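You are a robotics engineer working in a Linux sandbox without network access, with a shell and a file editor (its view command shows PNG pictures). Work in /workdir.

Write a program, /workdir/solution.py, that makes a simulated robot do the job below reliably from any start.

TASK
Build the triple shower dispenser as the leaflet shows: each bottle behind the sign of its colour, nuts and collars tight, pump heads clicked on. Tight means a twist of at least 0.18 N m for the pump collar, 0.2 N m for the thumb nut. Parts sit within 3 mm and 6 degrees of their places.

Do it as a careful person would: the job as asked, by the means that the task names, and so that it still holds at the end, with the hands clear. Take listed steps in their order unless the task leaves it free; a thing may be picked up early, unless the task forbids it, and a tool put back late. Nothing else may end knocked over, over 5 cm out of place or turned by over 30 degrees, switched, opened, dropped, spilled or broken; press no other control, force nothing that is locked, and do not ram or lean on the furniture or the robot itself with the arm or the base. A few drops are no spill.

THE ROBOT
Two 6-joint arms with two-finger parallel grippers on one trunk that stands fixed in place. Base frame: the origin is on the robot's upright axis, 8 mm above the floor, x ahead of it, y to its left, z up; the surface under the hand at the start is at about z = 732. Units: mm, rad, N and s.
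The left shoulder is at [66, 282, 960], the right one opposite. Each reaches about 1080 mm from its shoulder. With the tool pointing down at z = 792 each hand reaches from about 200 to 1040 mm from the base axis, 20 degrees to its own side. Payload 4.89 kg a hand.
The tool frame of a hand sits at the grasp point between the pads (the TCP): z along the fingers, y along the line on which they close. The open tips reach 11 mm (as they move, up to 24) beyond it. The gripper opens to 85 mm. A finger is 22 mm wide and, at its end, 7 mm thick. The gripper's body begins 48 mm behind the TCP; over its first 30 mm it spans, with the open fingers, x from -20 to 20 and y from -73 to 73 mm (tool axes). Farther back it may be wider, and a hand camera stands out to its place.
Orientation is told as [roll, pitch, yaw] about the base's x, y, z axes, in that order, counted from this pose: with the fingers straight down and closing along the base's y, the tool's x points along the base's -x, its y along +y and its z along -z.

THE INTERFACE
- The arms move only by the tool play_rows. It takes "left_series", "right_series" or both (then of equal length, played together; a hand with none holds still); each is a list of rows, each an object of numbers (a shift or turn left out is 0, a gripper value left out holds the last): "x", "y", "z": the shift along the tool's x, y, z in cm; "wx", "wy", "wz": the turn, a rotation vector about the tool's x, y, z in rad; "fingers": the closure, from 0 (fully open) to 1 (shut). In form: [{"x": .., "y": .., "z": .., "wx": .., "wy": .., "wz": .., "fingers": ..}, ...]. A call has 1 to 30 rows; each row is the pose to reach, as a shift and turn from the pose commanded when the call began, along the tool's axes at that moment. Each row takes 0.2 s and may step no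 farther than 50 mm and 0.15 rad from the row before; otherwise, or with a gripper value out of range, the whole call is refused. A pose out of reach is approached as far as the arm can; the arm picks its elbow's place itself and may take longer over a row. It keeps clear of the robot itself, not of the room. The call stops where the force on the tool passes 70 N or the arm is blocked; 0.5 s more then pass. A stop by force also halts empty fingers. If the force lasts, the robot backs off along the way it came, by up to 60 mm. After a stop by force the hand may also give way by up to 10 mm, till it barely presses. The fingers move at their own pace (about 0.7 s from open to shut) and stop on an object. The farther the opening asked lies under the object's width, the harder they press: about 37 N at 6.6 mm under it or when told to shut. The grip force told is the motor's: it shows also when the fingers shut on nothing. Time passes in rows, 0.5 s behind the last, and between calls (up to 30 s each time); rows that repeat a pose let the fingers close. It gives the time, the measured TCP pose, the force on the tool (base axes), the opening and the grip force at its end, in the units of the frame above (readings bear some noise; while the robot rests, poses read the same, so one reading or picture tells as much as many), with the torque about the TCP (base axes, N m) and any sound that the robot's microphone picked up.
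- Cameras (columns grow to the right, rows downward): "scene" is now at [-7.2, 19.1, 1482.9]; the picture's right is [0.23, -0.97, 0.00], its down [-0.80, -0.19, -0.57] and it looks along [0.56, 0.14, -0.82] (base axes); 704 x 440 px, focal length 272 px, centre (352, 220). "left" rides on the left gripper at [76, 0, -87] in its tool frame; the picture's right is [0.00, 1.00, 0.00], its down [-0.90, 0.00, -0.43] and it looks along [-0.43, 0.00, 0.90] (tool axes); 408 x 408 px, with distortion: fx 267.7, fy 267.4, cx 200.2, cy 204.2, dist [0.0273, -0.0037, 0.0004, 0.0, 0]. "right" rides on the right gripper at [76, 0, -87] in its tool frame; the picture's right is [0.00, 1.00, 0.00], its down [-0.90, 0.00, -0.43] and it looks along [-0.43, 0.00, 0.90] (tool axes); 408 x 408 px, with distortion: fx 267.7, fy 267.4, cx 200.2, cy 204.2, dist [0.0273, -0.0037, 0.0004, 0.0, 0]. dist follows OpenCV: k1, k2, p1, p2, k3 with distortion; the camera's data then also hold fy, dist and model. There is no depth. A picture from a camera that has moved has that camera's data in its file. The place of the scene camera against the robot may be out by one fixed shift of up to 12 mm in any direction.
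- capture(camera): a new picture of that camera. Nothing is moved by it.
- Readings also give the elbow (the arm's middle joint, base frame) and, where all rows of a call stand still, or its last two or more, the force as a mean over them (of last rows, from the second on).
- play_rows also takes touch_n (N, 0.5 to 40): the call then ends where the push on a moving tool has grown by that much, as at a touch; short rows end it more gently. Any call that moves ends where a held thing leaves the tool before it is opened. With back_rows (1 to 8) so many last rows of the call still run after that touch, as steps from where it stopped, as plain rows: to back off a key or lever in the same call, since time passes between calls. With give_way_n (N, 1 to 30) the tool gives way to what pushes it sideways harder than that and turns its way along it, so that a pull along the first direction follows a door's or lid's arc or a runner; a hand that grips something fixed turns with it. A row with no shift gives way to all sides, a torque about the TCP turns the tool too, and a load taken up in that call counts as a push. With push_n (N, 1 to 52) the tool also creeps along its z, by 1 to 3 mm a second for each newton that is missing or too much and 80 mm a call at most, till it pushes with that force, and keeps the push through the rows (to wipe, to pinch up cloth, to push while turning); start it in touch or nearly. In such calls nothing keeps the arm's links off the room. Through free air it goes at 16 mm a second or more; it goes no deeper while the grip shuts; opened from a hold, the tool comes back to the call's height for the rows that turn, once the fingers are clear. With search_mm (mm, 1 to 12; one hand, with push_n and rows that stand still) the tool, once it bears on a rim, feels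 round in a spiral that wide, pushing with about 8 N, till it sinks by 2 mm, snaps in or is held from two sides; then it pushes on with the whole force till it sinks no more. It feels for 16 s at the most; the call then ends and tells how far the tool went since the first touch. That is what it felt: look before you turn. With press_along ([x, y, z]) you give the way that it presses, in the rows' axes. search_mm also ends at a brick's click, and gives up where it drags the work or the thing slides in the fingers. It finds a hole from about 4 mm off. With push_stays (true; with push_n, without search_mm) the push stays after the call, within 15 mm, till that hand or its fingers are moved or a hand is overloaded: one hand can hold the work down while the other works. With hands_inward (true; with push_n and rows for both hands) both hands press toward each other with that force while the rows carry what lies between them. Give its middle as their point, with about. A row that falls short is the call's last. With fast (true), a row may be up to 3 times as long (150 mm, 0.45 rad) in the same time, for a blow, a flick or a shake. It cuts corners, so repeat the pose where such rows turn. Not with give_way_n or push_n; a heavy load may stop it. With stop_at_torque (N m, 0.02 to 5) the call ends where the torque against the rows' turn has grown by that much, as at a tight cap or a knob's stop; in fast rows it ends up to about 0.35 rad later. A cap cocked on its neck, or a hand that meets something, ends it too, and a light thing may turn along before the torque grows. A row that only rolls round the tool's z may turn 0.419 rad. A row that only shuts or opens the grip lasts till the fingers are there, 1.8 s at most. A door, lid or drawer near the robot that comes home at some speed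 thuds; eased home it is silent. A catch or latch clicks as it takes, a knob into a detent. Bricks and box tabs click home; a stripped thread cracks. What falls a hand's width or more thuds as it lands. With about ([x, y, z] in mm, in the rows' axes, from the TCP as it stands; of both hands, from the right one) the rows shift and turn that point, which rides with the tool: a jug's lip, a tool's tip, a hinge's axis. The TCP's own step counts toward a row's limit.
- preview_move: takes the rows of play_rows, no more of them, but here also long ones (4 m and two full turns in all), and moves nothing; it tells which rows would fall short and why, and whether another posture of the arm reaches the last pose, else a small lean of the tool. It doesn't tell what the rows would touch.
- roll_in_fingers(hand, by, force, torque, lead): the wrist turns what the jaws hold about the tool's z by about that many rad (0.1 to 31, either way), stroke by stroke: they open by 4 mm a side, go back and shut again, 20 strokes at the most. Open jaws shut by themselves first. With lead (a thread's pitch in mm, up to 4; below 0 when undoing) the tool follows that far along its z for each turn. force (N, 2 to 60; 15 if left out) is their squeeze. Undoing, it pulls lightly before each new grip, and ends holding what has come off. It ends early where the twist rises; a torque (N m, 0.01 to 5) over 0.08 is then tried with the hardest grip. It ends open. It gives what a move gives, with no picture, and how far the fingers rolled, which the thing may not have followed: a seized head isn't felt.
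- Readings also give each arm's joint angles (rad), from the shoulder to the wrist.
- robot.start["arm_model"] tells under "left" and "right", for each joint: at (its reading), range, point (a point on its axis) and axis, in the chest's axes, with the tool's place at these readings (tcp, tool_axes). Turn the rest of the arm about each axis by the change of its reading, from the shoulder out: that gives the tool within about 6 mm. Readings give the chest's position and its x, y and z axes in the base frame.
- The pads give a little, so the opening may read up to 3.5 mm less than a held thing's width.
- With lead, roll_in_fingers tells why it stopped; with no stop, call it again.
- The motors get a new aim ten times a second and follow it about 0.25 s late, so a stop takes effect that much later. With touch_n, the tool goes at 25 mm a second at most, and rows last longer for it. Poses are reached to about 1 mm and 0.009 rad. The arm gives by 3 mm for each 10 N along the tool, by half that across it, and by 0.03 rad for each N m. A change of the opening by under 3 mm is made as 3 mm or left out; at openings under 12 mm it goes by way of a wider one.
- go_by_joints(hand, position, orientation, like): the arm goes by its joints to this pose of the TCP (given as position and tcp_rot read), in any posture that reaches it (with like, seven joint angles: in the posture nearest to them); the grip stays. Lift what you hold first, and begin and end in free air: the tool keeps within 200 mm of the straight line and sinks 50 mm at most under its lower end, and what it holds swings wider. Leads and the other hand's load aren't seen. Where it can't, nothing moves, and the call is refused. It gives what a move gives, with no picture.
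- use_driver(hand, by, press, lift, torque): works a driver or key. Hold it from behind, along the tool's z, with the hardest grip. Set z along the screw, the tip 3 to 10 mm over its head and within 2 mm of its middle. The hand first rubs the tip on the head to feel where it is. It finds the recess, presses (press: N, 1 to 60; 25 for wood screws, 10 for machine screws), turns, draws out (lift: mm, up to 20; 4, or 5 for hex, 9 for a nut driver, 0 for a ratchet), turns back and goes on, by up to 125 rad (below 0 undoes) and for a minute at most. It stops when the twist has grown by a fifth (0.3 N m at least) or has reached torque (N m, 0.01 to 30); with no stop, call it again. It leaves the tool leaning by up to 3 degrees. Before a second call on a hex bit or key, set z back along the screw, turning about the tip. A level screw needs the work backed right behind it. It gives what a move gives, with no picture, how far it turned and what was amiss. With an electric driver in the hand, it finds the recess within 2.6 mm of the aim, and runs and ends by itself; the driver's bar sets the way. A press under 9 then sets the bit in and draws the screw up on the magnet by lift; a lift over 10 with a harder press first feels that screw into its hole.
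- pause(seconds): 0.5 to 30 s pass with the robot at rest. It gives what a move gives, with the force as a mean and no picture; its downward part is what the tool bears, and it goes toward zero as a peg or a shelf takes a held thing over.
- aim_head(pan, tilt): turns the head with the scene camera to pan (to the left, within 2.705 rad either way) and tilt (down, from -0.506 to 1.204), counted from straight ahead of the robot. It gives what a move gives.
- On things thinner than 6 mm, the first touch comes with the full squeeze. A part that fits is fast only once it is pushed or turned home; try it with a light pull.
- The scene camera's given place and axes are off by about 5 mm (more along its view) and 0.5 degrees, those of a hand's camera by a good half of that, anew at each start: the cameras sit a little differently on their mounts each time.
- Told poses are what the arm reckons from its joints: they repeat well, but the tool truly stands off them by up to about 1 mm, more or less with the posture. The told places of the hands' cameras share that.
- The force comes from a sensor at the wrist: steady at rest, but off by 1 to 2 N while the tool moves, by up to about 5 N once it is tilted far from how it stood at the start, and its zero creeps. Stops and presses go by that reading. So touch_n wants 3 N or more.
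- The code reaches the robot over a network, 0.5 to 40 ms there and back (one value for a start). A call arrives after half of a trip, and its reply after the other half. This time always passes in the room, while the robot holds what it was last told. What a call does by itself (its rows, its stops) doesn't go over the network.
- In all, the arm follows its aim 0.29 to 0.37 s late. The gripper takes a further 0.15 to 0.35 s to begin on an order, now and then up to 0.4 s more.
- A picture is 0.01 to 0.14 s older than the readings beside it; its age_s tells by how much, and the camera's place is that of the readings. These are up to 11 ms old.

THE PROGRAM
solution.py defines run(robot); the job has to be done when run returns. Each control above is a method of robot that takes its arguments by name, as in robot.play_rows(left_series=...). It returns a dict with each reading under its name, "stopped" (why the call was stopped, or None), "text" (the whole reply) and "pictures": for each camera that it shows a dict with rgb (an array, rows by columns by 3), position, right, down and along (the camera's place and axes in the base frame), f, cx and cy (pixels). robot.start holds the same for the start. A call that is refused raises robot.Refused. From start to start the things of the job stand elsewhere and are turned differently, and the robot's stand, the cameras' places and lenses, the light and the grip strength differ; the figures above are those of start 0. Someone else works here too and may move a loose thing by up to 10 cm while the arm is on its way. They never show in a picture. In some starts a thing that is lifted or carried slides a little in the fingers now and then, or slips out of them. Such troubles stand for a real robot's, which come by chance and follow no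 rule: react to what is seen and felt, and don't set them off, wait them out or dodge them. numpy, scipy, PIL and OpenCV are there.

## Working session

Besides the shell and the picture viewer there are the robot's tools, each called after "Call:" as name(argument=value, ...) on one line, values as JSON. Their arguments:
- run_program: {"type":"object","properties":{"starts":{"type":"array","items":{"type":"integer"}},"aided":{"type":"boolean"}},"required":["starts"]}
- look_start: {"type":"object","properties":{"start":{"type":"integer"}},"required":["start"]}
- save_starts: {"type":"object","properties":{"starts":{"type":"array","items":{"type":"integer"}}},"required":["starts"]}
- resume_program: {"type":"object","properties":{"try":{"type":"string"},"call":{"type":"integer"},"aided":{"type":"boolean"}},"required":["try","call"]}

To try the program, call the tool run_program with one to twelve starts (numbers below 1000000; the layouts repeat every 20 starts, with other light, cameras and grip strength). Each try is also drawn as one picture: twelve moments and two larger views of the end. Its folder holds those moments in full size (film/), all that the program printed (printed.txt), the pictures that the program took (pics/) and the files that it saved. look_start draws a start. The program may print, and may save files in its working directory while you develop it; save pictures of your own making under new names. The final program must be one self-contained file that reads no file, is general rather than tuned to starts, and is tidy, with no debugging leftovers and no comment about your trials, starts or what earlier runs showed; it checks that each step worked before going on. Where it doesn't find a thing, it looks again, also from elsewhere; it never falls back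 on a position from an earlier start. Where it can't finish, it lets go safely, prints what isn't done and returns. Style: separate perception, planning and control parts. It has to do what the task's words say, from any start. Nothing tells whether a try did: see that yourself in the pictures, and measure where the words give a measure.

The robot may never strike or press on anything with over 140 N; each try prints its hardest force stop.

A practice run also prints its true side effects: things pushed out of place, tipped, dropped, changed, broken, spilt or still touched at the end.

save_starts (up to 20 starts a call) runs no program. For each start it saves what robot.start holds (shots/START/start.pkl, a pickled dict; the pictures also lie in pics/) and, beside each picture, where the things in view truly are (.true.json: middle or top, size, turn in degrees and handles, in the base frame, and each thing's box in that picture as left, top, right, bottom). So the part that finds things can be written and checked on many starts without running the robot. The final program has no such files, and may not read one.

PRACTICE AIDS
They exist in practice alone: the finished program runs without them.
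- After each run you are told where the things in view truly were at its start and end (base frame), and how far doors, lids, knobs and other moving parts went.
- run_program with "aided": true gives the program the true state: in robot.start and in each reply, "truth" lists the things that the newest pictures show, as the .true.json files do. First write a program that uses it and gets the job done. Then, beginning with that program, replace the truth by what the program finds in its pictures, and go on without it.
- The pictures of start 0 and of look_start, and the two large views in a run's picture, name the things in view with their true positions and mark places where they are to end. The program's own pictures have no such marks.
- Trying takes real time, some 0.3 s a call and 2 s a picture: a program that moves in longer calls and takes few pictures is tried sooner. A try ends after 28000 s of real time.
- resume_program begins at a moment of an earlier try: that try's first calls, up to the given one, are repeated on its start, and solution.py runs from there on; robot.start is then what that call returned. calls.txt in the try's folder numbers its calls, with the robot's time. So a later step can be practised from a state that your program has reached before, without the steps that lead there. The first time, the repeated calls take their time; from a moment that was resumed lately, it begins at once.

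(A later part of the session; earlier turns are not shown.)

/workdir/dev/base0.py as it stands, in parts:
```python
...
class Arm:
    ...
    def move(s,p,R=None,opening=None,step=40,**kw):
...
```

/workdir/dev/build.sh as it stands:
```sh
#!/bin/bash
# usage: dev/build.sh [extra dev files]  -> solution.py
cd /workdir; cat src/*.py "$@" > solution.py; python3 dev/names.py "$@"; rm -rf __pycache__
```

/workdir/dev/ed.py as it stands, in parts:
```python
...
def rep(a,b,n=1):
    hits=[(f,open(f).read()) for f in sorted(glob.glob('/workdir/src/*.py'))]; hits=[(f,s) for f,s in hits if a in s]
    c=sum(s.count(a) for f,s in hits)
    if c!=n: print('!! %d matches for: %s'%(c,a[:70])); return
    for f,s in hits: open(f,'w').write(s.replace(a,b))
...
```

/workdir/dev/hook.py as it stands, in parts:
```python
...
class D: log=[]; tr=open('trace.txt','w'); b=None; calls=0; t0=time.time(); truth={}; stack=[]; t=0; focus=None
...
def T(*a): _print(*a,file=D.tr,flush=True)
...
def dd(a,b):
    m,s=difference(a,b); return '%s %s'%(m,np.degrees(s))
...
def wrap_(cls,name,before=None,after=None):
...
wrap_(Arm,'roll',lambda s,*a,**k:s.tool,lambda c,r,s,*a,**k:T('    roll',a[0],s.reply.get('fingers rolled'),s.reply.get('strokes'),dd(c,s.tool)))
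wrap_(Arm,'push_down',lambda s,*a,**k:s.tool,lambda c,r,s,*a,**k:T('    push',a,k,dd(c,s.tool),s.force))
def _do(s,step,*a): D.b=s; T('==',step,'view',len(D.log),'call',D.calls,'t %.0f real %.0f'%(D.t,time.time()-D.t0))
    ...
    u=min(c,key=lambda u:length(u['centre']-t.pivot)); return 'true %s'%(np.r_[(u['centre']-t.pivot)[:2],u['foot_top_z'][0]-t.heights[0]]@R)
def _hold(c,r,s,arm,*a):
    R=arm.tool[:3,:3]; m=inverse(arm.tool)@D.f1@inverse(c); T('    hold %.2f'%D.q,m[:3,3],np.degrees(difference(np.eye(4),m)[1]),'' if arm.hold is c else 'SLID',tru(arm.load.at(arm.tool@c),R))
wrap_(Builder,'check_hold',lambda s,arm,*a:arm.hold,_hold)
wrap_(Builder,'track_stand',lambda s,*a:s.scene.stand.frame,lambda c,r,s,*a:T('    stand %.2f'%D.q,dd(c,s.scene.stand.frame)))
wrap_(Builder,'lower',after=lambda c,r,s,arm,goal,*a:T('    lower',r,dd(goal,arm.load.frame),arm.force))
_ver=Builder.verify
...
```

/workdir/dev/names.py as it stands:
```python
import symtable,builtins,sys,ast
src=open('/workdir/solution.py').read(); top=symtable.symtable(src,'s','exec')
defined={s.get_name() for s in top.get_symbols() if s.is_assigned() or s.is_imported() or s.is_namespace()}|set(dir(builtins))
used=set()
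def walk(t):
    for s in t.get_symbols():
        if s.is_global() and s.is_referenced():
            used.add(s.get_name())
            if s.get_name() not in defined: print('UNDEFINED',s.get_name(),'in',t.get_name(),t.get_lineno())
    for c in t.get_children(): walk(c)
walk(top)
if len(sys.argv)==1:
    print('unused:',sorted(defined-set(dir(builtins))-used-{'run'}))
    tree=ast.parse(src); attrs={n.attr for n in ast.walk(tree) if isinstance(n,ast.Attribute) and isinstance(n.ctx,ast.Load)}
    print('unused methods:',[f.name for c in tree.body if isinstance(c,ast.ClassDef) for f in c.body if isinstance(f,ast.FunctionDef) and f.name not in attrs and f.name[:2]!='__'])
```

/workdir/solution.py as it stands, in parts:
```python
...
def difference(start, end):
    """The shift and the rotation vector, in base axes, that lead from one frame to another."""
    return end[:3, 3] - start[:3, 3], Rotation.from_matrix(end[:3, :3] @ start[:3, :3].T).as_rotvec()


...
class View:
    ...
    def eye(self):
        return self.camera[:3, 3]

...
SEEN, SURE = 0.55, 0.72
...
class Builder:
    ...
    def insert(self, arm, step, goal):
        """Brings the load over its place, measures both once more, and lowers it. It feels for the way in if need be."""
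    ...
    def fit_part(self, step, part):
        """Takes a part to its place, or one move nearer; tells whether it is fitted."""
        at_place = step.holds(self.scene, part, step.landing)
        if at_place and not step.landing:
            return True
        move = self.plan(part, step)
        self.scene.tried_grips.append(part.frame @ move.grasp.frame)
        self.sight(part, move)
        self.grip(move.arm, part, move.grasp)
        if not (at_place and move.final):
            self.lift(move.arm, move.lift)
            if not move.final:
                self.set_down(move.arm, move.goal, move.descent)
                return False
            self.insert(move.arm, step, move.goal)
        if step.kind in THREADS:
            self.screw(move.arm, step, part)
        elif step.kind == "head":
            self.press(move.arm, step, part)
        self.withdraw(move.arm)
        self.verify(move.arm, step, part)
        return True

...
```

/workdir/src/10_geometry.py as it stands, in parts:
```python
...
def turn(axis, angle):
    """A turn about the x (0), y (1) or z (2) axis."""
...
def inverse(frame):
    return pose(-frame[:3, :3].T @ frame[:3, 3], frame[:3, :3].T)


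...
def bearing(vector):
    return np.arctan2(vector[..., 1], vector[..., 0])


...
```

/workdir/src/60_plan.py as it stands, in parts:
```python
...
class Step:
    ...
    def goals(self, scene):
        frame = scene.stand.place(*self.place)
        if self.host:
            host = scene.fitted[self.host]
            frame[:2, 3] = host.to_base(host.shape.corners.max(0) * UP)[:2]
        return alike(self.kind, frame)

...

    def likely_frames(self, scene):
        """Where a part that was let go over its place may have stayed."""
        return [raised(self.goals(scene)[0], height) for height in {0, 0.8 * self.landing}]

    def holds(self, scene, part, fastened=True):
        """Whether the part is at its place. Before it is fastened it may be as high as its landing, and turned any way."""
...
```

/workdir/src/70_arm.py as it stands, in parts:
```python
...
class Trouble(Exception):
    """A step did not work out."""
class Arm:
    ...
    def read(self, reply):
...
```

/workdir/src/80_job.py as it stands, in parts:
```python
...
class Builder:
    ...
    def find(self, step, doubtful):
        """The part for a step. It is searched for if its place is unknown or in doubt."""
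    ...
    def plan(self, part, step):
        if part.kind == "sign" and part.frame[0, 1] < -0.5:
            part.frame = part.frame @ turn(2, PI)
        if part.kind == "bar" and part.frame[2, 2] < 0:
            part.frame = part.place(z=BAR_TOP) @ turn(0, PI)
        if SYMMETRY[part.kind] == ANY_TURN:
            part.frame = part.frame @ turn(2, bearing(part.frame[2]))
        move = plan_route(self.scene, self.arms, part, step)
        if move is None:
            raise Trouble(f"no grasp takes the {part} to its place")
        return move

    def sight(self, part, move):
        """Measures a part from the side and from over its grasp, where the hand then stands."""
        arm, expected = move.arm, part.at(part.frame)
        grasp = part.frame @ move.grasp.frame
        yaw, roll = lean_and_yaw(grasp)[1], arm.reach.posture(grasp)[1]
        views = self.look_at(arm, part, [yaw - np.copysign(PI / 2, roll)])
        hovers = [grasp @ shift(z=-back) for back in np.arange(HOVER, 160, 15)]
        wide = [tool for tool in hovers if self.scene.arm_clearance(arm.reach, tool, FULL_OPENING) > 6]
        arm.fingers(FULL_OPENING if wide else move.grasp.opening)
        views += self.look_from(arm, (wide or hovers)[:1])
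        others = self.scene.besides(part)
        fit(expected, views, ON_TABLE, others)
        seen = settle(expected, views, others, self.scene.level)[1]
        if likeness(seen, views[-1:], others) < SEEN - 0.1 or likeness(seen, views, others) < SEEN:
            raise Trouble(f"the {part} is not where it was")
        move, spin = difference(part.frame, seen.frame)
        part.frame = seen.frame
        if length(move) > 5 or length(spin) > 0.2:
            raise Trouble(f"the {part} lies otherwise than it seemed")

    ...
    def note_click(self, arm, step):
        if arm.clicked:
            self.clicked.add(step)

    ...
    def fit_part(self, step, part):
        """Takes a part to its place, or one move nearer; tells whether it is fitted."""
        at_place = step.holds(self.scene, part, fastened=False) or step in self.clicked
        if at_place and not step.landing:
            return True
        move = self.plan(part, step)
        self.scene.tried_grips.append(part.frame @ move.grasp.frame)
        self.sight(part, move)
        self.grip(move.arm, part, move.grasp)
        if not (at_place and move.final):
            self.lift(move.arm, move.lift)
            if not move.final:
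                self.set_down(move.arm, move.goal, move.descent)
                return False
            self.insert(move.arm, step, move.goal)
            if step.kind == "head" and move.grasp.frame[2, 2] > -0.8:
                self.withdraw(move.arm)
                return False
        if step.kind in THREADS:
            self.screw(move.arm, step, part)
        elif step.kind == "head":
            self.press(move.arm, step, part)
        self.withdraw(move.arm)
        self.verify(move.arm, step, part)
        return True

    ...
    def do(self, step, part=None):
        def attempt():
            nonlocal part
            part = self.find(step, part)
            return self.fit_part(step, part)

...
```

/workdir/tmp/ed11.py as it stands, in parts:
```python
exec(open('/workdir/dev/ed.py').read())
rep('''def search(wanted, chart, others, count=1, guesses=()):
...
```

```bash
cd /workdir && cat src/70_arm.py; cat dev/sum.sh dev/sec.sh; cat dev/ed.py
```

```text
# =============================================================================
# CONTROL: one arm
# =============================================================================
POSE_SCATTER = np.diag([0.35] * 3 + [0.003] * 3) ** 2


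class Trouble(Exception):
    """A step did not work out."""


class Arm:
    def __init__(self, robot, side):
        self.robot, self.side, self.calibration = robot, side, Calibration()
        self.reach = Reach(robot.start["arm_model"][side], np.array(robot.start["chest position"]))
        self.load, self.hold, self.width, self.clicked = None, None, 0.0, False
        self.read(robot.start)
        self.told_aim, self.doubt, self.resting = self.told, 0.1 * POSE_SCATTER, True

    @property
    def tool(self):
        return self.calibration.offset @ self.told

    @property
    def aim(self):
        return self.calibration.offset @ self.told_aim

    @aim.setter
    def aim(self, tool):
        self.told_aim = inverse(self.calibration.offset) @ tool

    def read(self, reply):
        def value(name):
            return np.array(reply[f"{self.side}_{name}"], float)

        self.told = pose(value("position"), Rotation.from_euler("xyz", value("tcp_rot")).as_matrix()) @ TOOL_DOWN
        self.force, self.opening = value("contact_force"), float(value("opening"))
        self.stopped = reply["stopped"] or ""
        self.clicked |= any(sound in str(reply.get("heard")) for sound in ("snap", "click"))
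        if self.load:
            self.load.frame = self.tool @ self.hold

    def check_load(self):
        if self.load and ("left the tool" in self.stopped or self.opening < max(self.width - 5, 0.3 * self.width)):
            lost, self.load = self.load, None
            raise Trouble(f"the {lost} slipped out of the fingers")

    def rows(self, poses, opening=None):
        rows = []
        for target in poses:
            step = inverse(self.aim) @ target
            values = np.r_[step[:3, 3] / 10, Rotation.from_matrix(step[:3, :3]).as_rotvec()]
            rows.append(dict(zip(("x", "y", "z", "wx", "wy", "wz"), values.tolist())))
            if opening is not None:
                rows[-1]["fingers"] = float(np.clip(1 - opening / FULL_OPENING, 0, 1))
        return {f"{self.side}_series": rows}

    def play(self, poses, opening=None, **options):
        """Runs through the poses, a row each; tells whether the last was reached without a stop."""
        for first in range(0, len(poses), 30):
            batch, start = poses[first:first + 30], self.aim
            self.read(self.robot.play_rows(**self.rows(batch, opening), **options))
            self.aim, self.resting = batch[-1], False
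            move = self.aim[:3, 3] - start[:3, 3]
            lever = np.block([[np.eye(3), np.cross(move, np.eye(3))], [np.zeros((3, 3)), np.eye(3)]])
            self.doubt = lever @ self.doubt @ lever.T
            if "on the row's line" in self.stopped:
                self.aim = nudged(self.aim, unit(move) * (unit(move) @ difference(self.aim, self.tool)[0]))
                self.doubt[:3, :3] += 0.2 * np.outer(unit(move), unit(move))
            elif self.stopped or {"push_n", "give_way_n"} & set(options):
                self.lose_aim()
            self.check_load()
            if self.stopped:
                return False
        return True

    def line(self, tool, step=10.0, **options):
        reached = self.play(straight(self.aim, tool, step), **options)
        self.rest()
        return reached

    def feel(self, move, force=4.0):
        """Moves slowly by a vector; tells whether something was touched on the way."""
        return not self.line(nudged(self.aim, move), 3.0, touch_n=force)

    def push_down(self, force, poses=None, **options):
        self.play(poses or [self.aim] * 8, push_n=force, press_along=(-self.aim[2, :3]).tolist(), **options)

    def roll(self, angle, lead, **options):
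        """Turns what is between the fingers and lets go of it; tells why the turning stopped."""
        self.load = None
        self.read(self.robot.roll_in_fingers(hand=self.side, by=angle, force=15, lead=float(np.sign(angle) * lead), **options))
        self.lose_aim()
        return self.stopped

    def fingers(self, opening):
        self.load = None
        if abs(opening - self.opening) > 1:
            self.play([self.aim], opening)
            self.rest()

    def lose_aim(self):
        self.aim, self.doubt, self.resting = self.tool, 4 * POSE_SCATTER, False

    def rest(self):
        """Lets the arm settle. Rows count from the commanded pose, so its estimate is corrected by the reading."""
        if not self.resting:
            self.read(self.robot.pause(seconds=0.5))
            self.resting = True
            miss = np.r_[difference(self.aim, self.tool)]
            if length(miss[:3]) > 3 or length(miss[3:]) > 0.03:
                self.doubt = 1000 * POSE_SCATTER
            gain = self.doubt @ np.linalg.inv(self.doubt + POSE_SCATTER)
            self.aim = nudged(self.aim, *np.split(gain @ miss, 2))
            self.doubt = self.doubt - gain @ self.doubt + 0.01 * POSE_SCATTER

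    def look(self):
        self.rest()
        picture = self.robot.capture(camera=self.side)["pictures"][self.side]
        return View(picture, self.told, self.opening, self.calibration)


#!/bin/bash
# dev/sum.sh RUNPREFIX : troubles per run
for d in /workdir/runs/$1*; do echo "## $(basename $d) $(grep END $d/trace.txt)"; grep -E '^  > ' $d/trace.txt | cut -c5-${W:-90} | uniq -c | sed 's/  */ /g;s/ 1 / /;s/the //g' | tr '\n' ';' | cut -c1-${N:-900}; echo; done
#!/bin/bash
# dev/sec.sh RUN 'step name' [maxlines]
awk -v s="== $2" 'index($0,"== ")==1{p=(index($0,s)==1)} p' /workdir/runs/$1/trace.txt | sed 's/  */ /g;s/array//g;s/np.float64//g;s/; the commanded pose is now the measured one//;s/\[ /[/g;s/ \]/]/g' | cut -c1-${W:-170} | head -${3:-40}
import glob
def rep(a,b,n=1):
    hits=[(f,open(f).read()) for f in sorted(glob.glob('/workdir/src/*.py'))]; hits=[(f,s) for f,s in hits if a in s]
    c=sum(s.count(a) for f,s in hits)
    if c!=n: print('!! %d matches for: %s'%(c,a[:70])); return
    for f,s in hits: open(f,'w').write(s.replace(a,b))
def cut(a,z,b):
    "replace from a up to (not including) z; z=None: to the file's end"
    hits=[(f,open(f).read()) for f in sorted(glob.glob('/workdir/src/*.py'))]; hits=[(f,s) for f,s in hits if a in s]
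    if sum(s.count(a) for f,s in hits)!=1: print('!! matches for:',a[:70]); return
    f,s=hits[0]; i=s.index(a); j=len(s) if z is None else s.index(z,i+len(a)); open(f,'w').write(s[:i]+b+s[j:])
```

```bash
cd /workdir && cat runs/02[0-9]*/trace.txt runs/03*/trace.txt 2>/dev/null | grep -o "| heard .* open" | sed 's/[0-9.]\+/N/g' | sort | uniq -c | sort -rn | head -20; cat src/45_find.py | sed -n 120,186p
```

```text
    109 | heard  open
     48 | heard snap open
      6 | heard thud open


def right_way_up(sign, views):
    """Turns the model of a fallen sign so that the print lies in its upper half."""
    lighter = 0.0
    for view in views:
        facing = unit(sign.to_local(view.eye))[1]
        bands = [[(x, 2 * np.sign(facing), 14 + way * z) for x in range(-19, 20) for z in (2.5, 3.7, 4.9)] for way in (1, -1)]
        pixels = view.project(sign.to_base(bands))[0]
        shown = (view.painted(sign.paint, pixels) > 0.3).all(0)
        upper, lower = np.log(sample(view.rgb, pixels).mean(2) + 3)
        lighter += facing ** 2 * shown @ np.clip(upper - lower, -0.3, 0.3)
    if lighter > 0:
        sign.frame = sign.place(z=28) @ turn(1, PI)


def tumbled_rests(kind):
    """Attitudes and heights in which a part may have come to lie on or against other things."""
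    turns = np.arange(0, 2 * PI / SYMMETRY[kind], PI / 4)
    downs = [(np.sin(tilt) * np.cos(angle), np.sin(tilt) * np.sin(angle), -np.cos(tilt))
             for tilt in np.arange(1, 8) * PI / 8 for angle in turns]
    return list(itertools.product([-UP, UP] + downs, (0, 10, 20, 33, 100)))


def search(wanted, chart, others, count=1, guesses=(), tumbled=False):
    """The likeliest things of the wanted kind on a chart that are none of the others, each with its likeness."""
    def stands_free(thing, neighbours, overlap=2.5):
        return all(thing.gap(other) > -overlap for other in neighbours if {thing.kind, other.kind} not in NESTED) and not any(
            other.kind == "leaflet" and (abs(other.to_local(thing.pivot) - (0, 300, 0)) < (220, 300, 300)).all()
            for other in neighbours)

    fixture, seats = SEATS.get(wanted.kind, (None, ()))
    frames = list(guesses) + [other.place(*seat) for other in others if other.kind == fixture for seat in seats]
    for index, (down, height) in enumerate(RESTS.get(wanted.kind, [(-UP, 0)])):
        places = chart.candidates(wanted.resting(down, chart.level + height * wanted.scale), count + 12)
        frames += [frame for _, frame in places if stands_free(wanted.at(frame), others)][:count + 2 * (index == 0)]
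    if tumbled:
        places = ranked([place for down, height in tumbled_rests(wanted.kind)
                         for place in chart.candidates(wanted.resting(down, chart.level + height * wanted.scale), 5)])
        frames += itertools.islice((frame for _, frame in places if stands_free(wanted.at(frame), others, 6.0)), 40)
    rough = []
    for thing in map(wanted.at, frames):
        views = nearest_views(thing, chart.views)
        fit(thing, views, ANY_WAY if tumbled else ON_TABLE, others, WIDE[2:] if tumbled else (6, 4, 3, 2))
        if stands_free(thing, others, 4.0) and not any(length(thing.pivot - other.pivot) < 2
                                                       and abs(thing.frame[2, 2] - other.frame[2, 2]) < 0.01 for _, other, _ in rough):
            rough.append((likeness(thing, views, others) + 0.02 * thing.frame[2, 2], thing, views))
    found = []
    settled = [settle(thing, views, others, chart.level) for _, thing, views in ranked(rough)[:2 * count + 1]]
    for score, thing in ranked([(score + 0.02 * (thing.frame[2, 2] - 1), thing) for score, thing in settled]):
        if len(found) < count and stands_free(thing, others + [other for _, other in found]):
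            found.append((score, thing))
    return found


def find_kit(stand, leaflet, views):
    """All that the views show on the table."""
    things = [stand, leaflet]
    chart = Chart(views, stand.position[2], *TABLE_AREA, 3.0)
    for kind, colour, count in KIT:
        found = [result for scale in ((0.88, 0.94, 1.0) if kind == "board" else (stand.scale,))
                 for result in search(Thing(kind, np.eye(4), scale, colour), chart, things, count)]
        things += [thing for score, thing in ranked(found)[:count] if score > 0.3]
    bars = [thing for thing in things if thing.kind == "bar" and thing.position[2] > chart.level + 8]
    return things + [Thing("trestle", bar.place(z=-15.6), stand.scale) for bar in bars]
```

```bash
cd /workdir && for f in runs/02[0-9]*/trace.txt runs/030*/trace.txt; do awk '/^== /{s=$3} /heard snap/{print s}' $f; done | sort | uniq -c
cat > /tmp/e.py <<'EOF'
exec(open('/workdir/dev/ed.py').read())
rep('''    def likely_frames(self, scene):''','''    def goal_turned_like(self, scene, frame):
        goal = self.goals(scene)[0]
        return goal @ turn(2, bearing((inverse(goal) @ frame)[:3, 0]))

    def likely_frames(self, scene):''')
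rep('''        part.frame = seen.frame
        if score < SEEN or not step.holds(self.scene, part):''','''        part.frame = step.goal_turned_like(self.scene, seen.frame) if step in self.clicked else seen.frame
        if score < SEEN or not step.holds(self.scene, part):''')
rep('''        move = self.plan(part, step)
        self.scene.tried''','''        move = self.plan(part, step)
        self.scene.tried''')
rep('''        if move is None:
            raise Trouble(f"no grasp takes the {part} to its place")''','''        if move is None or (step in self.clicked and not move.final):
            raise Trouble(f"no grasp takes the {part} to its place")''')
rep('''            part = self.find(step, part)
''','''            part = part if step in self.clicked else self.find(step, part)
''')
EOF
python3 /tmp/e.py; grep -n "def find_slide" -A32 src/*.py
```

```text
     38 head
src/45_find.py:105:def find_slide(load, view, caution):
src/45_find.py-106-    """The frame of a held part where it has turned, sunk, swung or shifted between the pads; else None."""
src/45_find.py-107-    def tried(slide):
src/45_find.py-108-        twist, sink, swing, aside = slide * (0.07, 2.5, 0.06, 2.0)
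src/45_find.py-109-        trial = load.at(nudged(load.frame @ turn(2, twist), sink * down + aside * axes[:, 0], swing * axes[:, 1], pinch))
src/45_find.py-110-        score = fit(trial, [view], (0.2, 0.2, 0.2, 0.003, 0.008, 0.02), (), (3, 2), axes)
src/45_find.py-111-        return score - caution * (slide != 0) @ (0.04, 0.05, 0.07, 0.08) - 0.008 * abs(slide).sum(), slide, trial.frame
src/45_find.py-112-
src/45_find.py-113-    axes, pinch = view.tool[:3, :3], apply(view.tool, (tip_depth(view.opening) - 5) * UP)
src/45_find.py-114-    down = axes[2, 1] * axes[:, 1] - UP
src/45_find.py-115-    best = tried(np.zeros(4))
src/45_find.py-116-    for way, steps in 2 * list(zip(np.eye(4), (range(-6, 7), range(-1, 4), range(-4, 5), range(-2, 3)))):
src/45_find.py-117-        if best[0] < 1 - 0.12 * caution:
src/45_find.py-118-            best = ranked([tried(best[1] * (1 - way) + step * way) for step in steps])[0]
src/45_find.py-119-    return best[2] if best[1].any() else None
src/45_find.py-120-
src/45_find.py-121-
src/45_find.py-122-def right_way_up(sign, views):
src/45_find.py-123-    """Turns the model of a fallen sign so that the print lies in its upper half."""
src/45_find.py-124-    lighter = 0.0
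src/45_find.py-125-    for view in views:
src/45_find.py-126-        facing = unit(sign.to_local(view.eye))[1]
src/45_find.py-127-        bands = [[(x, 2 * np.sign(facing), 14 + way * z) for x in range(-19, 20) for z in (2.5, 3.7, 4.9)] for way in (1, -1)]
src/45_find.py-128-        pixels = view.project(sign.to_base(bands))[0]
src/45_find.py-129-        shown = (view.painted(sign.paint, pixels) > 0.3).all(0)
src/45_find.py-130-        upper, lower = np.log(sample(view.rgb, pixels).mean(2) + 3)
src/45_find.py-131-        lighter += facing ** 2 * shown @ np.clip(upper - lower, -0.3, 0.3)
src/45_find.py-132-    if lighter > 0:
src/45_find.py-133-        sign.frame = sign.place(z=28) @ turn(1, PI)
src/45_find.py-134-
src/45_find.py-135-
src/45_find.py-136-def tumbled_rests(kind):
src/45_find.py-137-    """Attitudes and heights in which a part may have come to lie on or against other things."""
```

```bash
cd /workdir && cat > /tmp/e.py <<'EOF'
exec(open('/workdir/dev/ed.py').read())
rep('''            self.insert(move.arm, step, move.goal)
''','''            self.insert(move.arm, step, move.goal)
            self.note_click(move.arm, step)
''')
s=open('/workdir/dev/hook.py').read()
s=s.replace("T('    push',a,k,dd(c,s.tool),s.force)","T('    push',(a[0],),'twist' if a[1:] and a[1] else '',k,dd(c,s.tool),s.force)")
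i=s.index('def _hold('); j=s.index("wrap_(Builder,'check_hold'")
s=s[:i]+'''def _hold(c,r,s,arm,*a):
    m=arm.hold@inverse(c)
    if arm.hold is not c: T('    hold SLID',a[1:],m[:3,3],np.degrees(difference(np.eye(4),m)[1]),'view',len(D.log)-1)
'''+s[j:]
s=s.replace("T('    lower',r,","T('    lower',")
open('/workdir/dev/hook.py','w').write(s)
EOF
python3 /tmp/e.py; dev/build.sh dev/hook.py; python3 -c "
import ast;ast.parse(open('solution.py').read())"; cat dev/heads.py
```

```text
import glob,re,sys
for d in sorted(sum((glob.glob(f'/workdir/runs/{p}*') for p in sys.argv[1:]),[])):
    o=''; on=False
    for l in open(d+'/trace.txt'):
        if l.startswith('=='): on='head' in l; o+=' |'*on
        if not on: continue
        if 'pick' in l: o+=' T'+re.search(r'tilt (\d+)',l)[1]
        if 'lower' in l: o+=' l'+re.search(r'\[(.*?)\]',l)[1].split()[2]
        if 'push' in l: o+=' %s:%s'%(re.search(r'\((\d+)',l)[1],re.search(r'\} \[(.*?)\]',l)[1].split()[2].lstrip('-'))
        if 'snap' in l: o+=' *'
    print(d[14:],o[:230])
```

Call:
run_program(starts=[144,147,148,153,154,155,156,157,158])

```text
start 144: the program ran to its end; ended at 1729 s after 776 calls; force stops 0; side effects: none; picture: runs/038_start144/film.png
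truly, at the start (base frame, mm): dispenser stand middle [577.0, -3.0, 795.0], turned -92.0 degrees; drip tray middle [624.0, 549.0, 745.0], turned 6.0 degrees; square bottle middle [509.0, 283.0, 792.0], turned -124.0 degrees; pump insert middle [627.0, -234.0, 808.0], turned -93.0 degrees; square bottle middle [615.0, 412.0, 792.0], turned -109.0 degrees; pump insert middle [625.0, -286.0, 808.0], turned -93.0 degrees; square bottle middle [619.0, 214.0, 792.0], turned -85.0 degrees; pump insert middle [622.0, -339.0, 808.0], turned -93.0 degrees; locking bar middle [371.0, 71.0, 753.0], turned -88.0 degrees; pump collar middle [440.0, -90.0, 744.0], turned 68.0 degrees; pump collar middle [515.0, -198.0, 744.0], turned 61.0 degrees; pump collar middle [524.0, -284.0, 744.0], turned 75.0 degrees; pump rest middle [625.0, -286.0, 788.0], turned -93.0 degrees; leaflet middle [789.0, 40.0, 861.0], turned -89.0 degrees; peg board middle [436.0, -280.0, 745.0], turned -98.0 degrees; bar rest middle [371.0, 71.0, 743.0], turned -88.0 degrees
truly, at the end (base frame, mm): dispenser stand middle [576.0, 0.0, 795.0], turned -92.0 degrees; drip tray middle [552.0, 0.0, 755.0], turned -92.0 degrees; square bottle middle [611.0, 62.0, 801.0], turned 179.0 degrees; shampoo sign middle [520.0, 64.0, 758.0], turned -91.0 degrees; pump insert middle [611.0, 62.0, 826.0], turned -73.0 degrees; square bottle middle [609.0, -1.0, 801.0], turned 178.0 degrees; conditioner sign middle [517.0, 1.0, 758.0], turned -91.0 degrees; pump insert middle [608.0, -64.0, 826.0], turned -61.0 degrees; square bottle middle [608.0, -63.0, 801.0], turned -92.0 degrees; body wash sign middle [516.0, -62.0, 758.0], turned -92.0 degrees; locking bar middle [609.0, -1.0, 836.0], turned -92.0 degrees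; pump collar middle [608.0, -63.0, 854.0], turned 159.0 degrees; pump collar middle [609.0, -1.0, 854.0], turned 159.0 degrees; pump head middle [589.0, 0.0, 890.0], turned -91.0 degrees; twine spool middle [457.0, -829.0, 782.0], turned -89.0 degrees
The dispenser is built.

start 147: the program ran to its end; ended at 1779 s after 812 calls; force stops 0; side effects: none; picture: runs/038_start147/film.png
truly, at the start (base frame, mm): dispenser stand middle [584.0, 215.0, 808.0], turned -169.0 degrees; drip tray middle [445.0, 467.0, 759.0], turned -69.0 degrees; square bottle middle [585.0, 444.0, 806.0], turned -97.0 degrees; shampoo sign middle [342.0, 378.0, 768.0], turned -97.0 degrees; pump insert middle [696.0, 21.0, 822.0], turned -101.0 degrees; square bottle middle [573.0, 534.0, 806.0], turned -100.0 degrees; conditioner sign middle [358.0, 507.0, 768.0], turned -97.0 degrees; pump insert middle [686.0, -31.0, 822.0], turned -101.0 degrees; square bottle middle [675.0, 359.0, 806.0], turned -86.0 degrees; body wash sign middle [350.0, 442.0, 768.0], turned -97.0 degrees; pump insert middle [676.0, -82.0, 822.0], turned -101.0 degrees; locking bar middle [372.0, 179.0, 766.0], turned -100.0 degrees; pump collar middle [591.0, -30.0, 758.0], turned -49.0 degrees; pump head middle [440.0, -5.0, 770.0], turned -76.0 degrees; pump collar middle [587.0, -136.0, 758.0], turned 75.0 degrees; pump head middle [440.0, -58.0, 770.0], turned -23.0 degrees
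truly, at the end (base frame, mm): dispenser stand middle [583.0, 216.0, 808.0], turned -169.0 degrees; drip tray middle [579.0, 239.0, 768.0], turned -169.0 degrees; square bottle middle [652.0, 196.0, 815.0], turned -79.0 degrees; shampoo sign middle [634.0, 286.0, 772.0], turned -169.0 degrees; pump insert middle [528.0, 171.0, 840.0], turned -95.0 degrees; square bottle middle [590.0, 183.0, 815.0], turned -168.0 degrees; conditioner sign middle [572.0, 274.0, 772.0], turned -168.0 degrees; pump insert middle [590.0, 183.0, 840.0], turned -76.0 degrees; square bottle middle [528.0, 171.0, 815.0], turned -80.0 degrees; body wash sign middle [511.0, 261.0, 772.0], turned -169.0 degrees; pump insert middle [652.0, 195.0, 840.0], turned -77.0 degrees; locking bar middle [589.0, 183.0, 850.0], turned 11.0 degrees; pump collar middle [528.0, 171.0, 868.0], turned 167.0 degrees; pump head middle [586.0, 203.0, 903.0], turned -169.0 degrees; pump collar middle [590.0, 183.0, 868.0], turned -50.0 degrees; pump head middle [647.0, 215.0, 904.0], turned -168.0 degrees
The dispenser is built.

start 148: the program ran to its end; ended at 1742 s after 785 calls; force stops 0; side effects: none; picture: runs/038_start148/film.png
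truly, at the start (base frame, mm): dispenser stand middle [785.0, 66.0, 795.0], turned 95.0 degrees; drip tray middle [736.0, 368.0, 746.0], turned -86.0 degrees; square bottle middle [931.0, 264.0, 792.0], turned -71.0 degrees; shampoo sign middle [601.0, 264.0, 755.0], turned -95.0 degrees; pump insert middle [811.0, -232.0, 808.0], turned -81.0 degrees; square bottle middle [890.0, 448.0, 792.0], turned -77.0 degrees; conditioner sign middle [613.0, 391.0, 755.0], turned -95.0 degrees; pump insert middle [818.0, -283.0, 808.0], turned -81.0 degrees; square bottle middle [798.0, 274.0, 792.0], turned -93.0 degrees; body wash sign middle [607.0, 327.0, 755.0], turned -95.0 degrees; pump insert middle [826.0, -334.0, 808.0], turned -81.0 degrees; locking bar middle [563.0, 71.0, 752.0], turned -94.0 degrees; pump collar middle [659.0, -116.0, 744.0], turned 146.0 degrees; pump head middle [652.0, -192.0, 757.0], turned -92.0 degrees; pump collar middle [768.0, -153.0, 744.0], turned 88.0 degrees; pump head middle [637.0, -242.0, 757.0], turned -124.0 degrees
truly, at the end (base frame, mm): dispenser stand middle [785.0, 66.0, 795.0], turned 95.0 degrees; drip tray middle [809.0, 67.0, 755.0], turned 96.0 degrees; square bottle middle [759.0, 2.0, 801.0], turned -85.0 degrees; shampoo sign middle [848.0, 9.0, 759.0], turned 95.0 degrees; pump insert middle [748.0, 124.0, 825.0], turned -55.0 degrees; square bottle middle [753.0, 63.0, 801.0], turned -85.0 degrees; conditioner sign middle [843.0, 71.0, 759.0], turned 95.0 degrees; pump insert middle [759.0, 2.0, 825.0], turned -53.0 degrees; square bottle middle [748.0, 124.0, 801.0], turned -85.0 degrees; body wash sign middle [837.0, 132.0, 759.0], turned 95.0 degrees; pump insert middle [753.0, 63.0, 825.0], turned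 -55.0 degrees; locking bar middle [753.0, 63.0, 835.0], turned -85.0 degrees; pump collar middle [759.0, 2.0, 853.0], turned 111.0 degrees; pump head middle [767.0, 126.0, 888.0], turned 95.0 degrees; pump collar middle [753.0, 63.0, 853.0], turned 75.0 degrees; pump head middle [773.0, 65.0, 888.0], turned 95.0 degrees
The dispenser is built.

start 153: the program ran to its end; ended at 1780 s after 813 calls; force stops 0; side effects: none; picture: runs/038_start153/film.png
truly, at the start (base frame, mm): dispenser stand middle [542.0, 67.0, 800.0], turned -82.0 degrees; drip tray middle [497.0, 349.0, 745.0], turned -89.0 degrees; square bottle middle [617.0, 368.0, 797.0], turned -61.0 degrees; shampoo sign middle [421.0, 288.0, 755.0], turned -78.0 degrees; pump insert middle [641.0, -165.0, 815.0], turned -86.0 degrees; square bottle middle [683.0, 492.0, 797.0], turned -110.0 degrees; conditioner sign middle [391.0, 430.0, 755.0], turned -78.0 degrees; pump insert middle [644.0, -223.0, 815.0], turned -86.0 degrees; square bottle middle [594.0, 273.0, 797.0], turned -97.0 degrees; body wash sign middle [406.0, 359.0, 755.0], turned -78.0 degrees; pump insert middle [648.0, -281.0, 815.0], turned -86.0 degrees; locking bar middle [386.0, 66.0, 750.0], turned -91.0 degrees; pump collar middle [544.0, -128.0, 743.0], turned 77.0 degrees; pump head middle [455.0, -155.0, 758.0], turned -88.0 degrees; pump collar middle [556.0, -200.0, 743.0], turned 94.0 degrees; pump head middle [457.0, -214.0, 758.0], turned -88.0 degrees
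truly, at the end (base frame, mm): dispenser stand middle [542.0, 67.0, 800.0], turned -81.0 degrees; drip tray middle [515.0, 62.0, 755.0], turned -82.0 degrees; square bottle middle [568.0, 142.0, 808.0], turned -81.0 degrees; shampoo sign middle [467.0, 126.0, 760.0], turned -81.0 degrees; pump insert middle [578.0, 72.0, 835.0], turned -18.0 degrees; square bottle middle [578.0, 72.0, 808.0], turned -171.0 degrees; conditioner sign middle [477.0, 57.0, 760.0], turned -81.0 degrees; pump insert middle [568.0, 142.0, 835.0], turned -52.0 degrees; square bottle middle [589.0, 3.0, 808.0], turned -81.0 degrees; body wash sign middle [488.0, -12.0, 760.0], turned -81.0 degrees; pump insert middle [589.0, 3.0, 835.0], turned -66.0 degrees; locking bar middle [578.0, 72.0, 846.0], turned -82.0 degrees; pump collar middle [568.0, 142.0, 866.0], turned -27.0 degrees; pump head middle [557.0, 69.0, 906.0], turned -82.0 degrees; pump collar middle [578.0, 72.0, 866.0], turned 3.0 degrees; pump head middle [546.0, 139.0, 906.0], turned -82.0 degrees
The dispenser is built.

start 154: the program ran to its end; ended at 1985 s after 913 calls; force stops 0; side effects: none; picture: runs/038_start154/film.png
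truly, at the start (base frame, mm): dispenser stand middle [573.0, -68.0, 793.0], turned -98.0 degrees; drip tray middle [487.0, 374.0, 741.0], turned -20.0 degrees; square bottle middle [555.0, 221.0, 790.0], turned -126.0 degrees; shampoo sign middle [456.0, 149.0, 751.0], turned -92.0 degrees; pump insert middle [560.0, -346.0, 807.0], turned -95.0 degrees; square bottle middle [647.0, 205.0, 790.0], turned -104.0 degrees; conditioner sign middle [461.0, 283.0, 751.0], turned -92.0 degrees; pump insert middle [555.0, -401.0, 807.0], turned -95.0 degrees; square bottle middle [706.0, 107.0, 790.0], turned -108.0 degrees; body wash sign middle [459.0, 216.0, 751.0], turned -92.0 degrees; pump insert middle [550.0, -455.0, 807.0], turned -95.0 degrees; locking bar middle [378.0, -31.0, 748.0], turned -80.0 degrees; pump collar middle [604.0, -279.0, 740.0], turned -35.0 degrees; pump head middle [394.0, -245.0, 753.0], turned 141.0 degrees; pump collar middle [505.0, -269.0, 740.0], turned 60.0 degrees; pump head middle [389.0, -325.0, 753.0], turned -89.0 degrees
truly, at the end (base frame, mm): dispenser stand middle [573.0, -68.0, 793.0], turned -98.0 degrees; drip tray middle [547.0, -65.0, 751.0], turned -98.0 degrees; square bottle middle [616.0, -8.0, 800.0], turned -8.0 degrees; shampoo sign middle [522.0, 5.0, 755.0], turned -98.0 degrees; square bottle middle [607.0, -73.0, 800.0], turned -98.0 degrees; square bottle middle [598.0, -137.0, 800.0], turned -98.0 degrees; locking bar middle [607.0, -73.0, 836.0], turned -98.0 degrees; pump head middle [577.0, -134.0, 891.0], turned -98.0 degrees; pump collar middle [598.0, -137.0, 855.0], turned -33.0 degrees; thumb nut middle [589.0, -193.0, 846.0], turned 160.0 degrees; thumb nut middle [623.0, 46.0, 846.0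], turned -141.0 degrees; twine spool middle [368.0, -921.0, 775.0], turned -95.0 degrees
The dispenser is built.

start 155: the program ran to its end; ended at 3966 s after 1800 calls; force stops 0; side effects: none; picture: runs/038_start155/film.png
truly, at the start (base frame, mm): dispenser stand middle [502.0, 57.0, 790.0], turned -74.0 degrees; drip tray middle [725.0, 335.0, 742.0], turned -107.0 degrees; square bottle middle [553.0, 390.0, 787.0], turned -90.0 degrees; shampoo sign middle [405.0, 319.0, 751.0], turned -74.0 degrees; pump insert middle [562.0, -203.0, 803.0], turned -62.0 degrees; square bottle middle [474.0, 391.0, 787.0], turned -105.0 degrees; conditioner sign middle [370.0, 440.0, 751.0], turned -74.0 degrees; pump insert middle [587.0, -248.0, 803.0], turned -62.0 degrees; square bottle middle [534.0, 324.0, 787.0], turned -92.0 degrees; body wash sign middle [388.0, 379.0, 751.0], turned -74.0 degrees; pump insert middle [611.0, -293.0, 803.0], turned -62.0 degrees; locking bar middle [319.0, 79.0, 750.0], turned -86.0 degrees; pump collar middle [478.0, -129.0, 741.0], turned 108.0 degrees; pump head middle [406.0, -204.0, 753.0], turned 151.0 degrees; pump collar middle [472.0, -233.0, 741.0], turned -169.0 degrees; pump head middle [390.0, -280.0, 754.0], turned -93.0 degrees
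truly, at the end (base frame, mm): dispenser stand middle [501.0, 60.0, 790.0], turned -75.0 degrees; drip tray middle [477.0, 53.0, 751.0], turned 105.0 degrees; square bottle middle [516.0, 127.0, 797.0], turned -165.0 degrees; shampoo sign middle [430.0, 104.0, 755.0], turned -75.0 degrees; pump insert middle [531.0, 68.0, 821.0], turned -45.0 degrees; square bottle middle [531.0, 67.0, 797.0], turned -165.0 degrees; conditioner sign middle [445.0, 45.0, 755.0], turned -75.0 degrees; pump insert middle [548.0, 9.0, 821.0], turned -30.0 degrees; square bottle middle [548.0, 9.0, 797.0], turned -165.0 degrees; body wash sign middle [461.0, -14.0, 755.0], turned -75.0 degrees; locking bar middle [532.0, 67.0, 830.0], turned -76.0 degrees; pump collar middle [516.0, 127.0, 848.0], turned 122.0 degrees; pump head middle [498.0, 123.0, 882.0], turned -74.0 degrees; pump collar middle [548.0, 9.0, 848.0], turned -136.0 degrees; pump head middle [512.0, 64.0, 883.0], turned -80.0 degrees; pump collar middle [531.0, 67.0, 848.0], turned 113.0 degrees
The dispenser is built.

start 156: the program ran to its end; ended at 1791 s after 801 calls; force stops 0; side effects: none; picture: runs/038_start156/film.png
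truly, at the start (base frame, mm): dispenser stand middle [646.0, 71.0, 805.0], turned 59.0 degrees; drip tray middle [558.0, 356.0, 751.0], turned -88.0 degrees; square bottle middle [741.0, 390.0, 802.0], turned -62.0 degrees; shampoo sign middle [403.0, 263.0, 761.0], turned -119.0 degrees; pump insert middle [767.0, -143.0, 819.0], turned -96.0 degrees; square bottle middle [636.0, 365.0, 802.0], turned -109.0 degrees; conditioner sign middle [472.0, 387.0, 761.0], turned -119.0 degrees; pump insert middle [761.0, -200.0, 819.0], turned -96.0 degrees; square bottle middle [665.0, 287.0, 802.0], turned -82.0 degrees; body wash sign middle [437.0, 325.0, 761.0], turned -119.0 degrees; pump insert middle [755.0, -258.0, 819.0], turned -96.0 degrees; locking bar middle [446.0, 53.0, 756.0], turned -79.0 degrees; pump collar middle [641.0, -145.0, 749.0], turned -119.0 degrees; pump head middle [554.0, -210.0, 763.0], turned -90.0 degrees; pump collar middle [642.0, -216.0, 749.0], turned 80.0 degrees; pump head middle [555.0, -266.0, 763.0], turned -90.0 degrees
truly, at the end (base frame, mm): dispenser stand middle [645.0, 72.0, 805.0], turned 59.0 degrees; drip tray middle [669.0, 58.0, 761.0], turned 59.0 degrees; square bottle middle [580.0, 31.0, 812.0], turned -120.0 degrees; shampoo sign middle [666.0, -21.0, 765.0], turned 59.0 degrees; pump insert middle [615.0, 90.0, 839.0], turned -76.0 degrees; square bottle middle [616.0, 90.0, 812.0], turned -120.0 degrees; conditioner sign middle [700.0, 38.0, 765.0], turned 59.0 degrees; pump insert middle [581.0, 31.0, 839.0], turned -75.0 degrees; square bottle middle [652.0, 149.0, 812.0], turned -121.0 degrees; body wash sign middle [736.0, 97.0, 765.0], turned 59.0 degrees; pump insert middle [651.0, 149.0, 839.0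], turned -76.0 degrees; locking bar middle [616.0, 90.0, 850.0], turned 59.0 degrees; pump collar middle [652.0, 149.0, 870.0], turned -26.0 degrees; pump head middle [599.0, 20.0, 909.0], turned 59.0 degrees; pump collar middle [616.0, 90.0, 870.0], turned -173.0 degrees; pump head middle [670.0, 138.0, 909.0], turned 59.0 degrees
The dispenser is built.

start 157: the program ran to its end; ended at 1744 s after 791 calls; force stops 0; side effects: none; picture: runs/038_start157/film.png
truly, at the start (base frame, mm): dispenser stand middle [643.0, 57.0, 791.0], turned 48.0 degrees; drip tray middle [463.0, 387.0, 743.0], turned 90.0 degrees; square bottle middle [817.0, 261.0, 788.0], turned -117.0 degrees; shampoo sign middle [556.0, 263.0, 752.0], turned -118.0 degrees; pump insert middle [677.0, -218.0, 804.0], turned -81.0 degrees; square bottle middle [675.0, 464.0, 788.0], turned -98.0 degrees; conditioner sign middle [616.0, 374.0, 752.0], turned -118.0 degrees; pump insert middle [685.0, -269.0, 804.0], turned -81.0 degrees; square bottle middle [741.0, 280.0, 788.0], turned -97.0 degrees; body wash sign middle [586.0, 319.0, 752.0], turned -118.0 degrees; pump insert middle [693.0, -319.0, 804.0], turned -81.0 degrees; locking bar middle [438.0, 83.0, 750.0], turned -99.0 degrees; pump collar middle [560.0, -111.0, 741.0], turned 85.0 degrees; pump head middle [478.0, -138.0, 755.0], turned -175.0 degrees; pump collar middle [606.0, -154.0, 741.0], turned 63.0 degrees; pump head middle [488.0, -230.0, 755.0], turned -81.0 degrees
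truly, at the end (base frame, mm): dispenser stand middle [643.0, 58.0, 791.0], turned 48.0 degrees; drip tray middle [661.0, 41.0, 752.0], turned 48.0 degrees; square bottle middle [578.0, 34.0, 798.0], turned -132.0 degrees; shampoo sign middle [644.0, -27.0, 756.0], turned 48.0 degrees; pump insert middle [619.0, 80.0, 822.0], turned -57.0 degrees; square bottle middle [619.0, 80.0, 798.0], turned -133.0 degrees; conditioner sign middle [685.0, 19.0, 756.0], turned 48.0 degrees; pump insert middle [578.0, 34.0, 822.0], turned -46.0 degrees; square bottle middle [661.0, 125.0, 798.0], turned -132.0 degrees; body wash sign middle [726.0, 64.0, 756.0], turned 48.0 degrees; pump insert middle [661.0, 125.0, 822.0], turned -43.0 degrees; locking bar middle [619.0, 79.0, 832.0], turned 48.0 degrees; pump collar middle [578.0, 34.0, 849.0], turned 141.0 degrees; pump head middle [593.0, 21.0, 884.0], turned 48.0 degrees; pump collar middle [661.0, 125.0, 849.0], turned 131.0 degrees; pump head middle [633.0, 67.0, 884.0], turned 47.0 degrees
The dispenser is built.

start 158: the program ran to its end; ended at 1997 s after 929 calls; force stops 1, the hardest at 102 N; side effects: none; picture: runs/038_start158/film.png
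truly, at the start (base frame, mm): dispenser stand middle [519.0, 82.0, 796.0], turned -121.0 degrees; drip tray middle [413.0, 407.0, 741.0], turned -91.0 degrees; square bottle middle [501.0, 389.0, 793.0], turned -65.0 degrees; shampoo sign middle [310.0, 253.0, 752.0], turned -89.0 degrees; pump insert middle [551.0, -149.0, 811.0], turned -86.0 degrees; square bottle middle [587.0, 476.0, 793.0], turned -74.0 degrees; conditioner sign middle [306.0, 397.0, 752.0], turned -89.0 degrees; pump insert middle [555.0, -207.0, 811.0], turned -86.0 degrees; square bottle middle [591.0, 320.0, 793.0], turned -108.0 degrees; body wash sign middle [308.0, 325.0, 752.0], turned -89.0 degrees; pump insert middle [559.0, -265.0, 811.0], turned -86.0 degrees; locking bar middle [304.0, 48.0, 746.0], turned -89.0 degrees; pump collar middle [468.0, -149.0, 740.0], turned 93.0 degrees; pump head middle [369.0, -194.0, 753.0], turned -87.0 degrees; pump collar middle [446.0, -212.0, 740.0], turned -87.0 degrees; pump head middle [372.0, -248.0, 753.0], turned -87.0 degrees
truly, at the end (base frame, mm): dispenser stand middle [519.0, 82.0, 796.0], turned -121.0 degrees; drip tray middle [495.0, 97.0, 752.0], turned -121.0 degrees; square bottle middle [587.0, 124.0, 804.0], turned -30.0 degrees; shampoo sign middle [498.0, 176.0, 756.0], turned -121.0 degrees; pump insert middle [551.0, 64.0, 831.0], turned -76.0 degrees; square bottle middle [550.0, 64.0, 804.0], turned -119.0 degrees; conditioner sign middle [462.0, 116.0, 756.0], turned 59.0 degrees; pump insert middle [586.0, 124.0, 831.0], turned -61.0 degrees; square bottle middle [514.0, 5.0, 804.0], turned -120.0 degrees; body wash sign middle [427.0, 56.0, 756.0], turned -121.0 degrees; pump insert middle [514.0, 5.0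, 831.0], turned -79.0 degrees; locking bar middle [550.0, 64.0, 842.0], turned 59.0 degrees; pump collar middle [514.0, 5.0, 862.0], turned 27.0 degrees; pump head middle [567.0, 135.0, 902.0], turned -121.0 degrees; pump collar middle [550.0, 64.0, 862.0], turned -154.0 degrees; pump head middle [496.0, 17.0, 902.0], turned -123.0 degrees
The dispenser is built.
```

```bash
cd /workdir; N=2500 dev/sum.sh 038; python3 dev/heads.py 038; grep -c SLID runs/038*/trace.txt
```

```text
## 038_start144 END t 1729 real 2029 calls 778
 The dispenser is built.;

## 038_start147 END t 1779 real 2082 calls 814
 left collar: collar is not where it was; The dispenser is built.;

## 038_start148 END t 1742 real 2061 calls 787
 The dispenser is built.;

## 038_start153 END t 1780 real 2064 calls 815
 tray: tray is not where it was; The dispenser is built.;

## 038_start154 END t 1985 real 2238 calls 915
 blue bottle: blue bottle slipped out of fingers; yellow bottle: yellow bottle slipped out of fingers; The dispenser is built.;

## 038_start155 END t 3966 real 4656 calls 1802
 middle head: head does not go in; middle head: stand is not where it was; middle head: head does not go in; right head: stand is not where it was; green sign: green sign does not go in; 7 green sign: fingers did not close on green sign; The dispenser is built.;

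## 038_start156 END t 1791 real 2063 calls 803
 The dispenser is built.;

## 038_start157 END t 1744 real 2050 calls 793
 The dispenser is built.;

## 038_start158 END t 1997 real 2222 calls 931
 yellow sign: fingers met something on way to yellow sign; blue bottle: blue bottle lies otherwise than it seemed; yellow bottle: yellow bottle slipped out of fingers; right head: head slipped out of fingers; The dispenser is built.;

038_start144  | T0 l6.4 * 12:7.2 | T0 l8.4 12:2.9 20:1.6 * 28:4. | T0 l7.1 12:3.5 * 20:4.6
038_start147  | T0 l9.7 12:4.1 20:1. * 28:4.3 | T0 l7.4 12:3.3 * 20:3.8 | T0 l7.9 * 12:6.3
038_start148  | T0 l9.4 12:4. 20:1.4 * 28:4.5 | T0 l9.3 12:4.1 * 20:5.2 | T0 l7.8 12:4.3 * 20:3.8
038_start153  | T0 l10.1 12:1.5 20:3.2 28:1. * 24:4. | T0 l9.5 12:3.6 20:1.1 * 28:4.7 | T0 l9.7 12:3.4 20:1.2 * 28:4.4
038_start154  | T0 l7.9 12:1.7 20:0.3 28:1.6 * 24:4.4 | T0 l5.6 12:2. * 20:3.9 | T0 l9.5 12:1.6 20:3.3 * 28:4.7
038_start155  | T0 l9.9 8:4. 12:0.2 20:0.8 * 28:4.3 | T0 l25.9 8:0.3 l25.6 8:0.2 l25.4 8:0.2 l4.6 T0 l1. T0 l25.4 8:0. l25.3 8:0.1 l25.2 8:0.1 l3.7 T0 l9.6 12:3.9 20:1.2 * 28:4.2 | T0 l8.4 T0 l9.3 12:3.9 20:0.9 * 28:4.5
038_start156  | T0 l9.1 12:2.9 20:0.1 28:0. 24:3.4 * 28:2.9 | T0 l8.1 12:3.5 * 20:4.8 | T0 l8.9 12:3.5 * 20:5.
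038_start157  | T0 l7.1 12:4. * 20:3.9 | T0 l6.8 * 12:7.7 | T0 l8.7 12:3.9 20:1.1 * 28:4.8
038_start158  | T0 l8.4 12:3.3 20:1.3 * 28:4.5 | T0 l9.9 12:3.2 20:1.4 * 28:4.6 | T0 T0 l9.5 12:1.9 20:2.9 28:0.9 * 24:5.9
runs/038_start144/trace.txt:0
runs/038_start147/trace.txt:0
runs/038_start148/trace.txt:0
runs/038_start153/trace.txt:0
runs/038_start154/trace.txt:2
runs/038_start155/trace.txt:3
runs/038_start156/trace.txt:0
runs/038_start157/trace.txt:4
runs/038_start158/trace.txt:0
```

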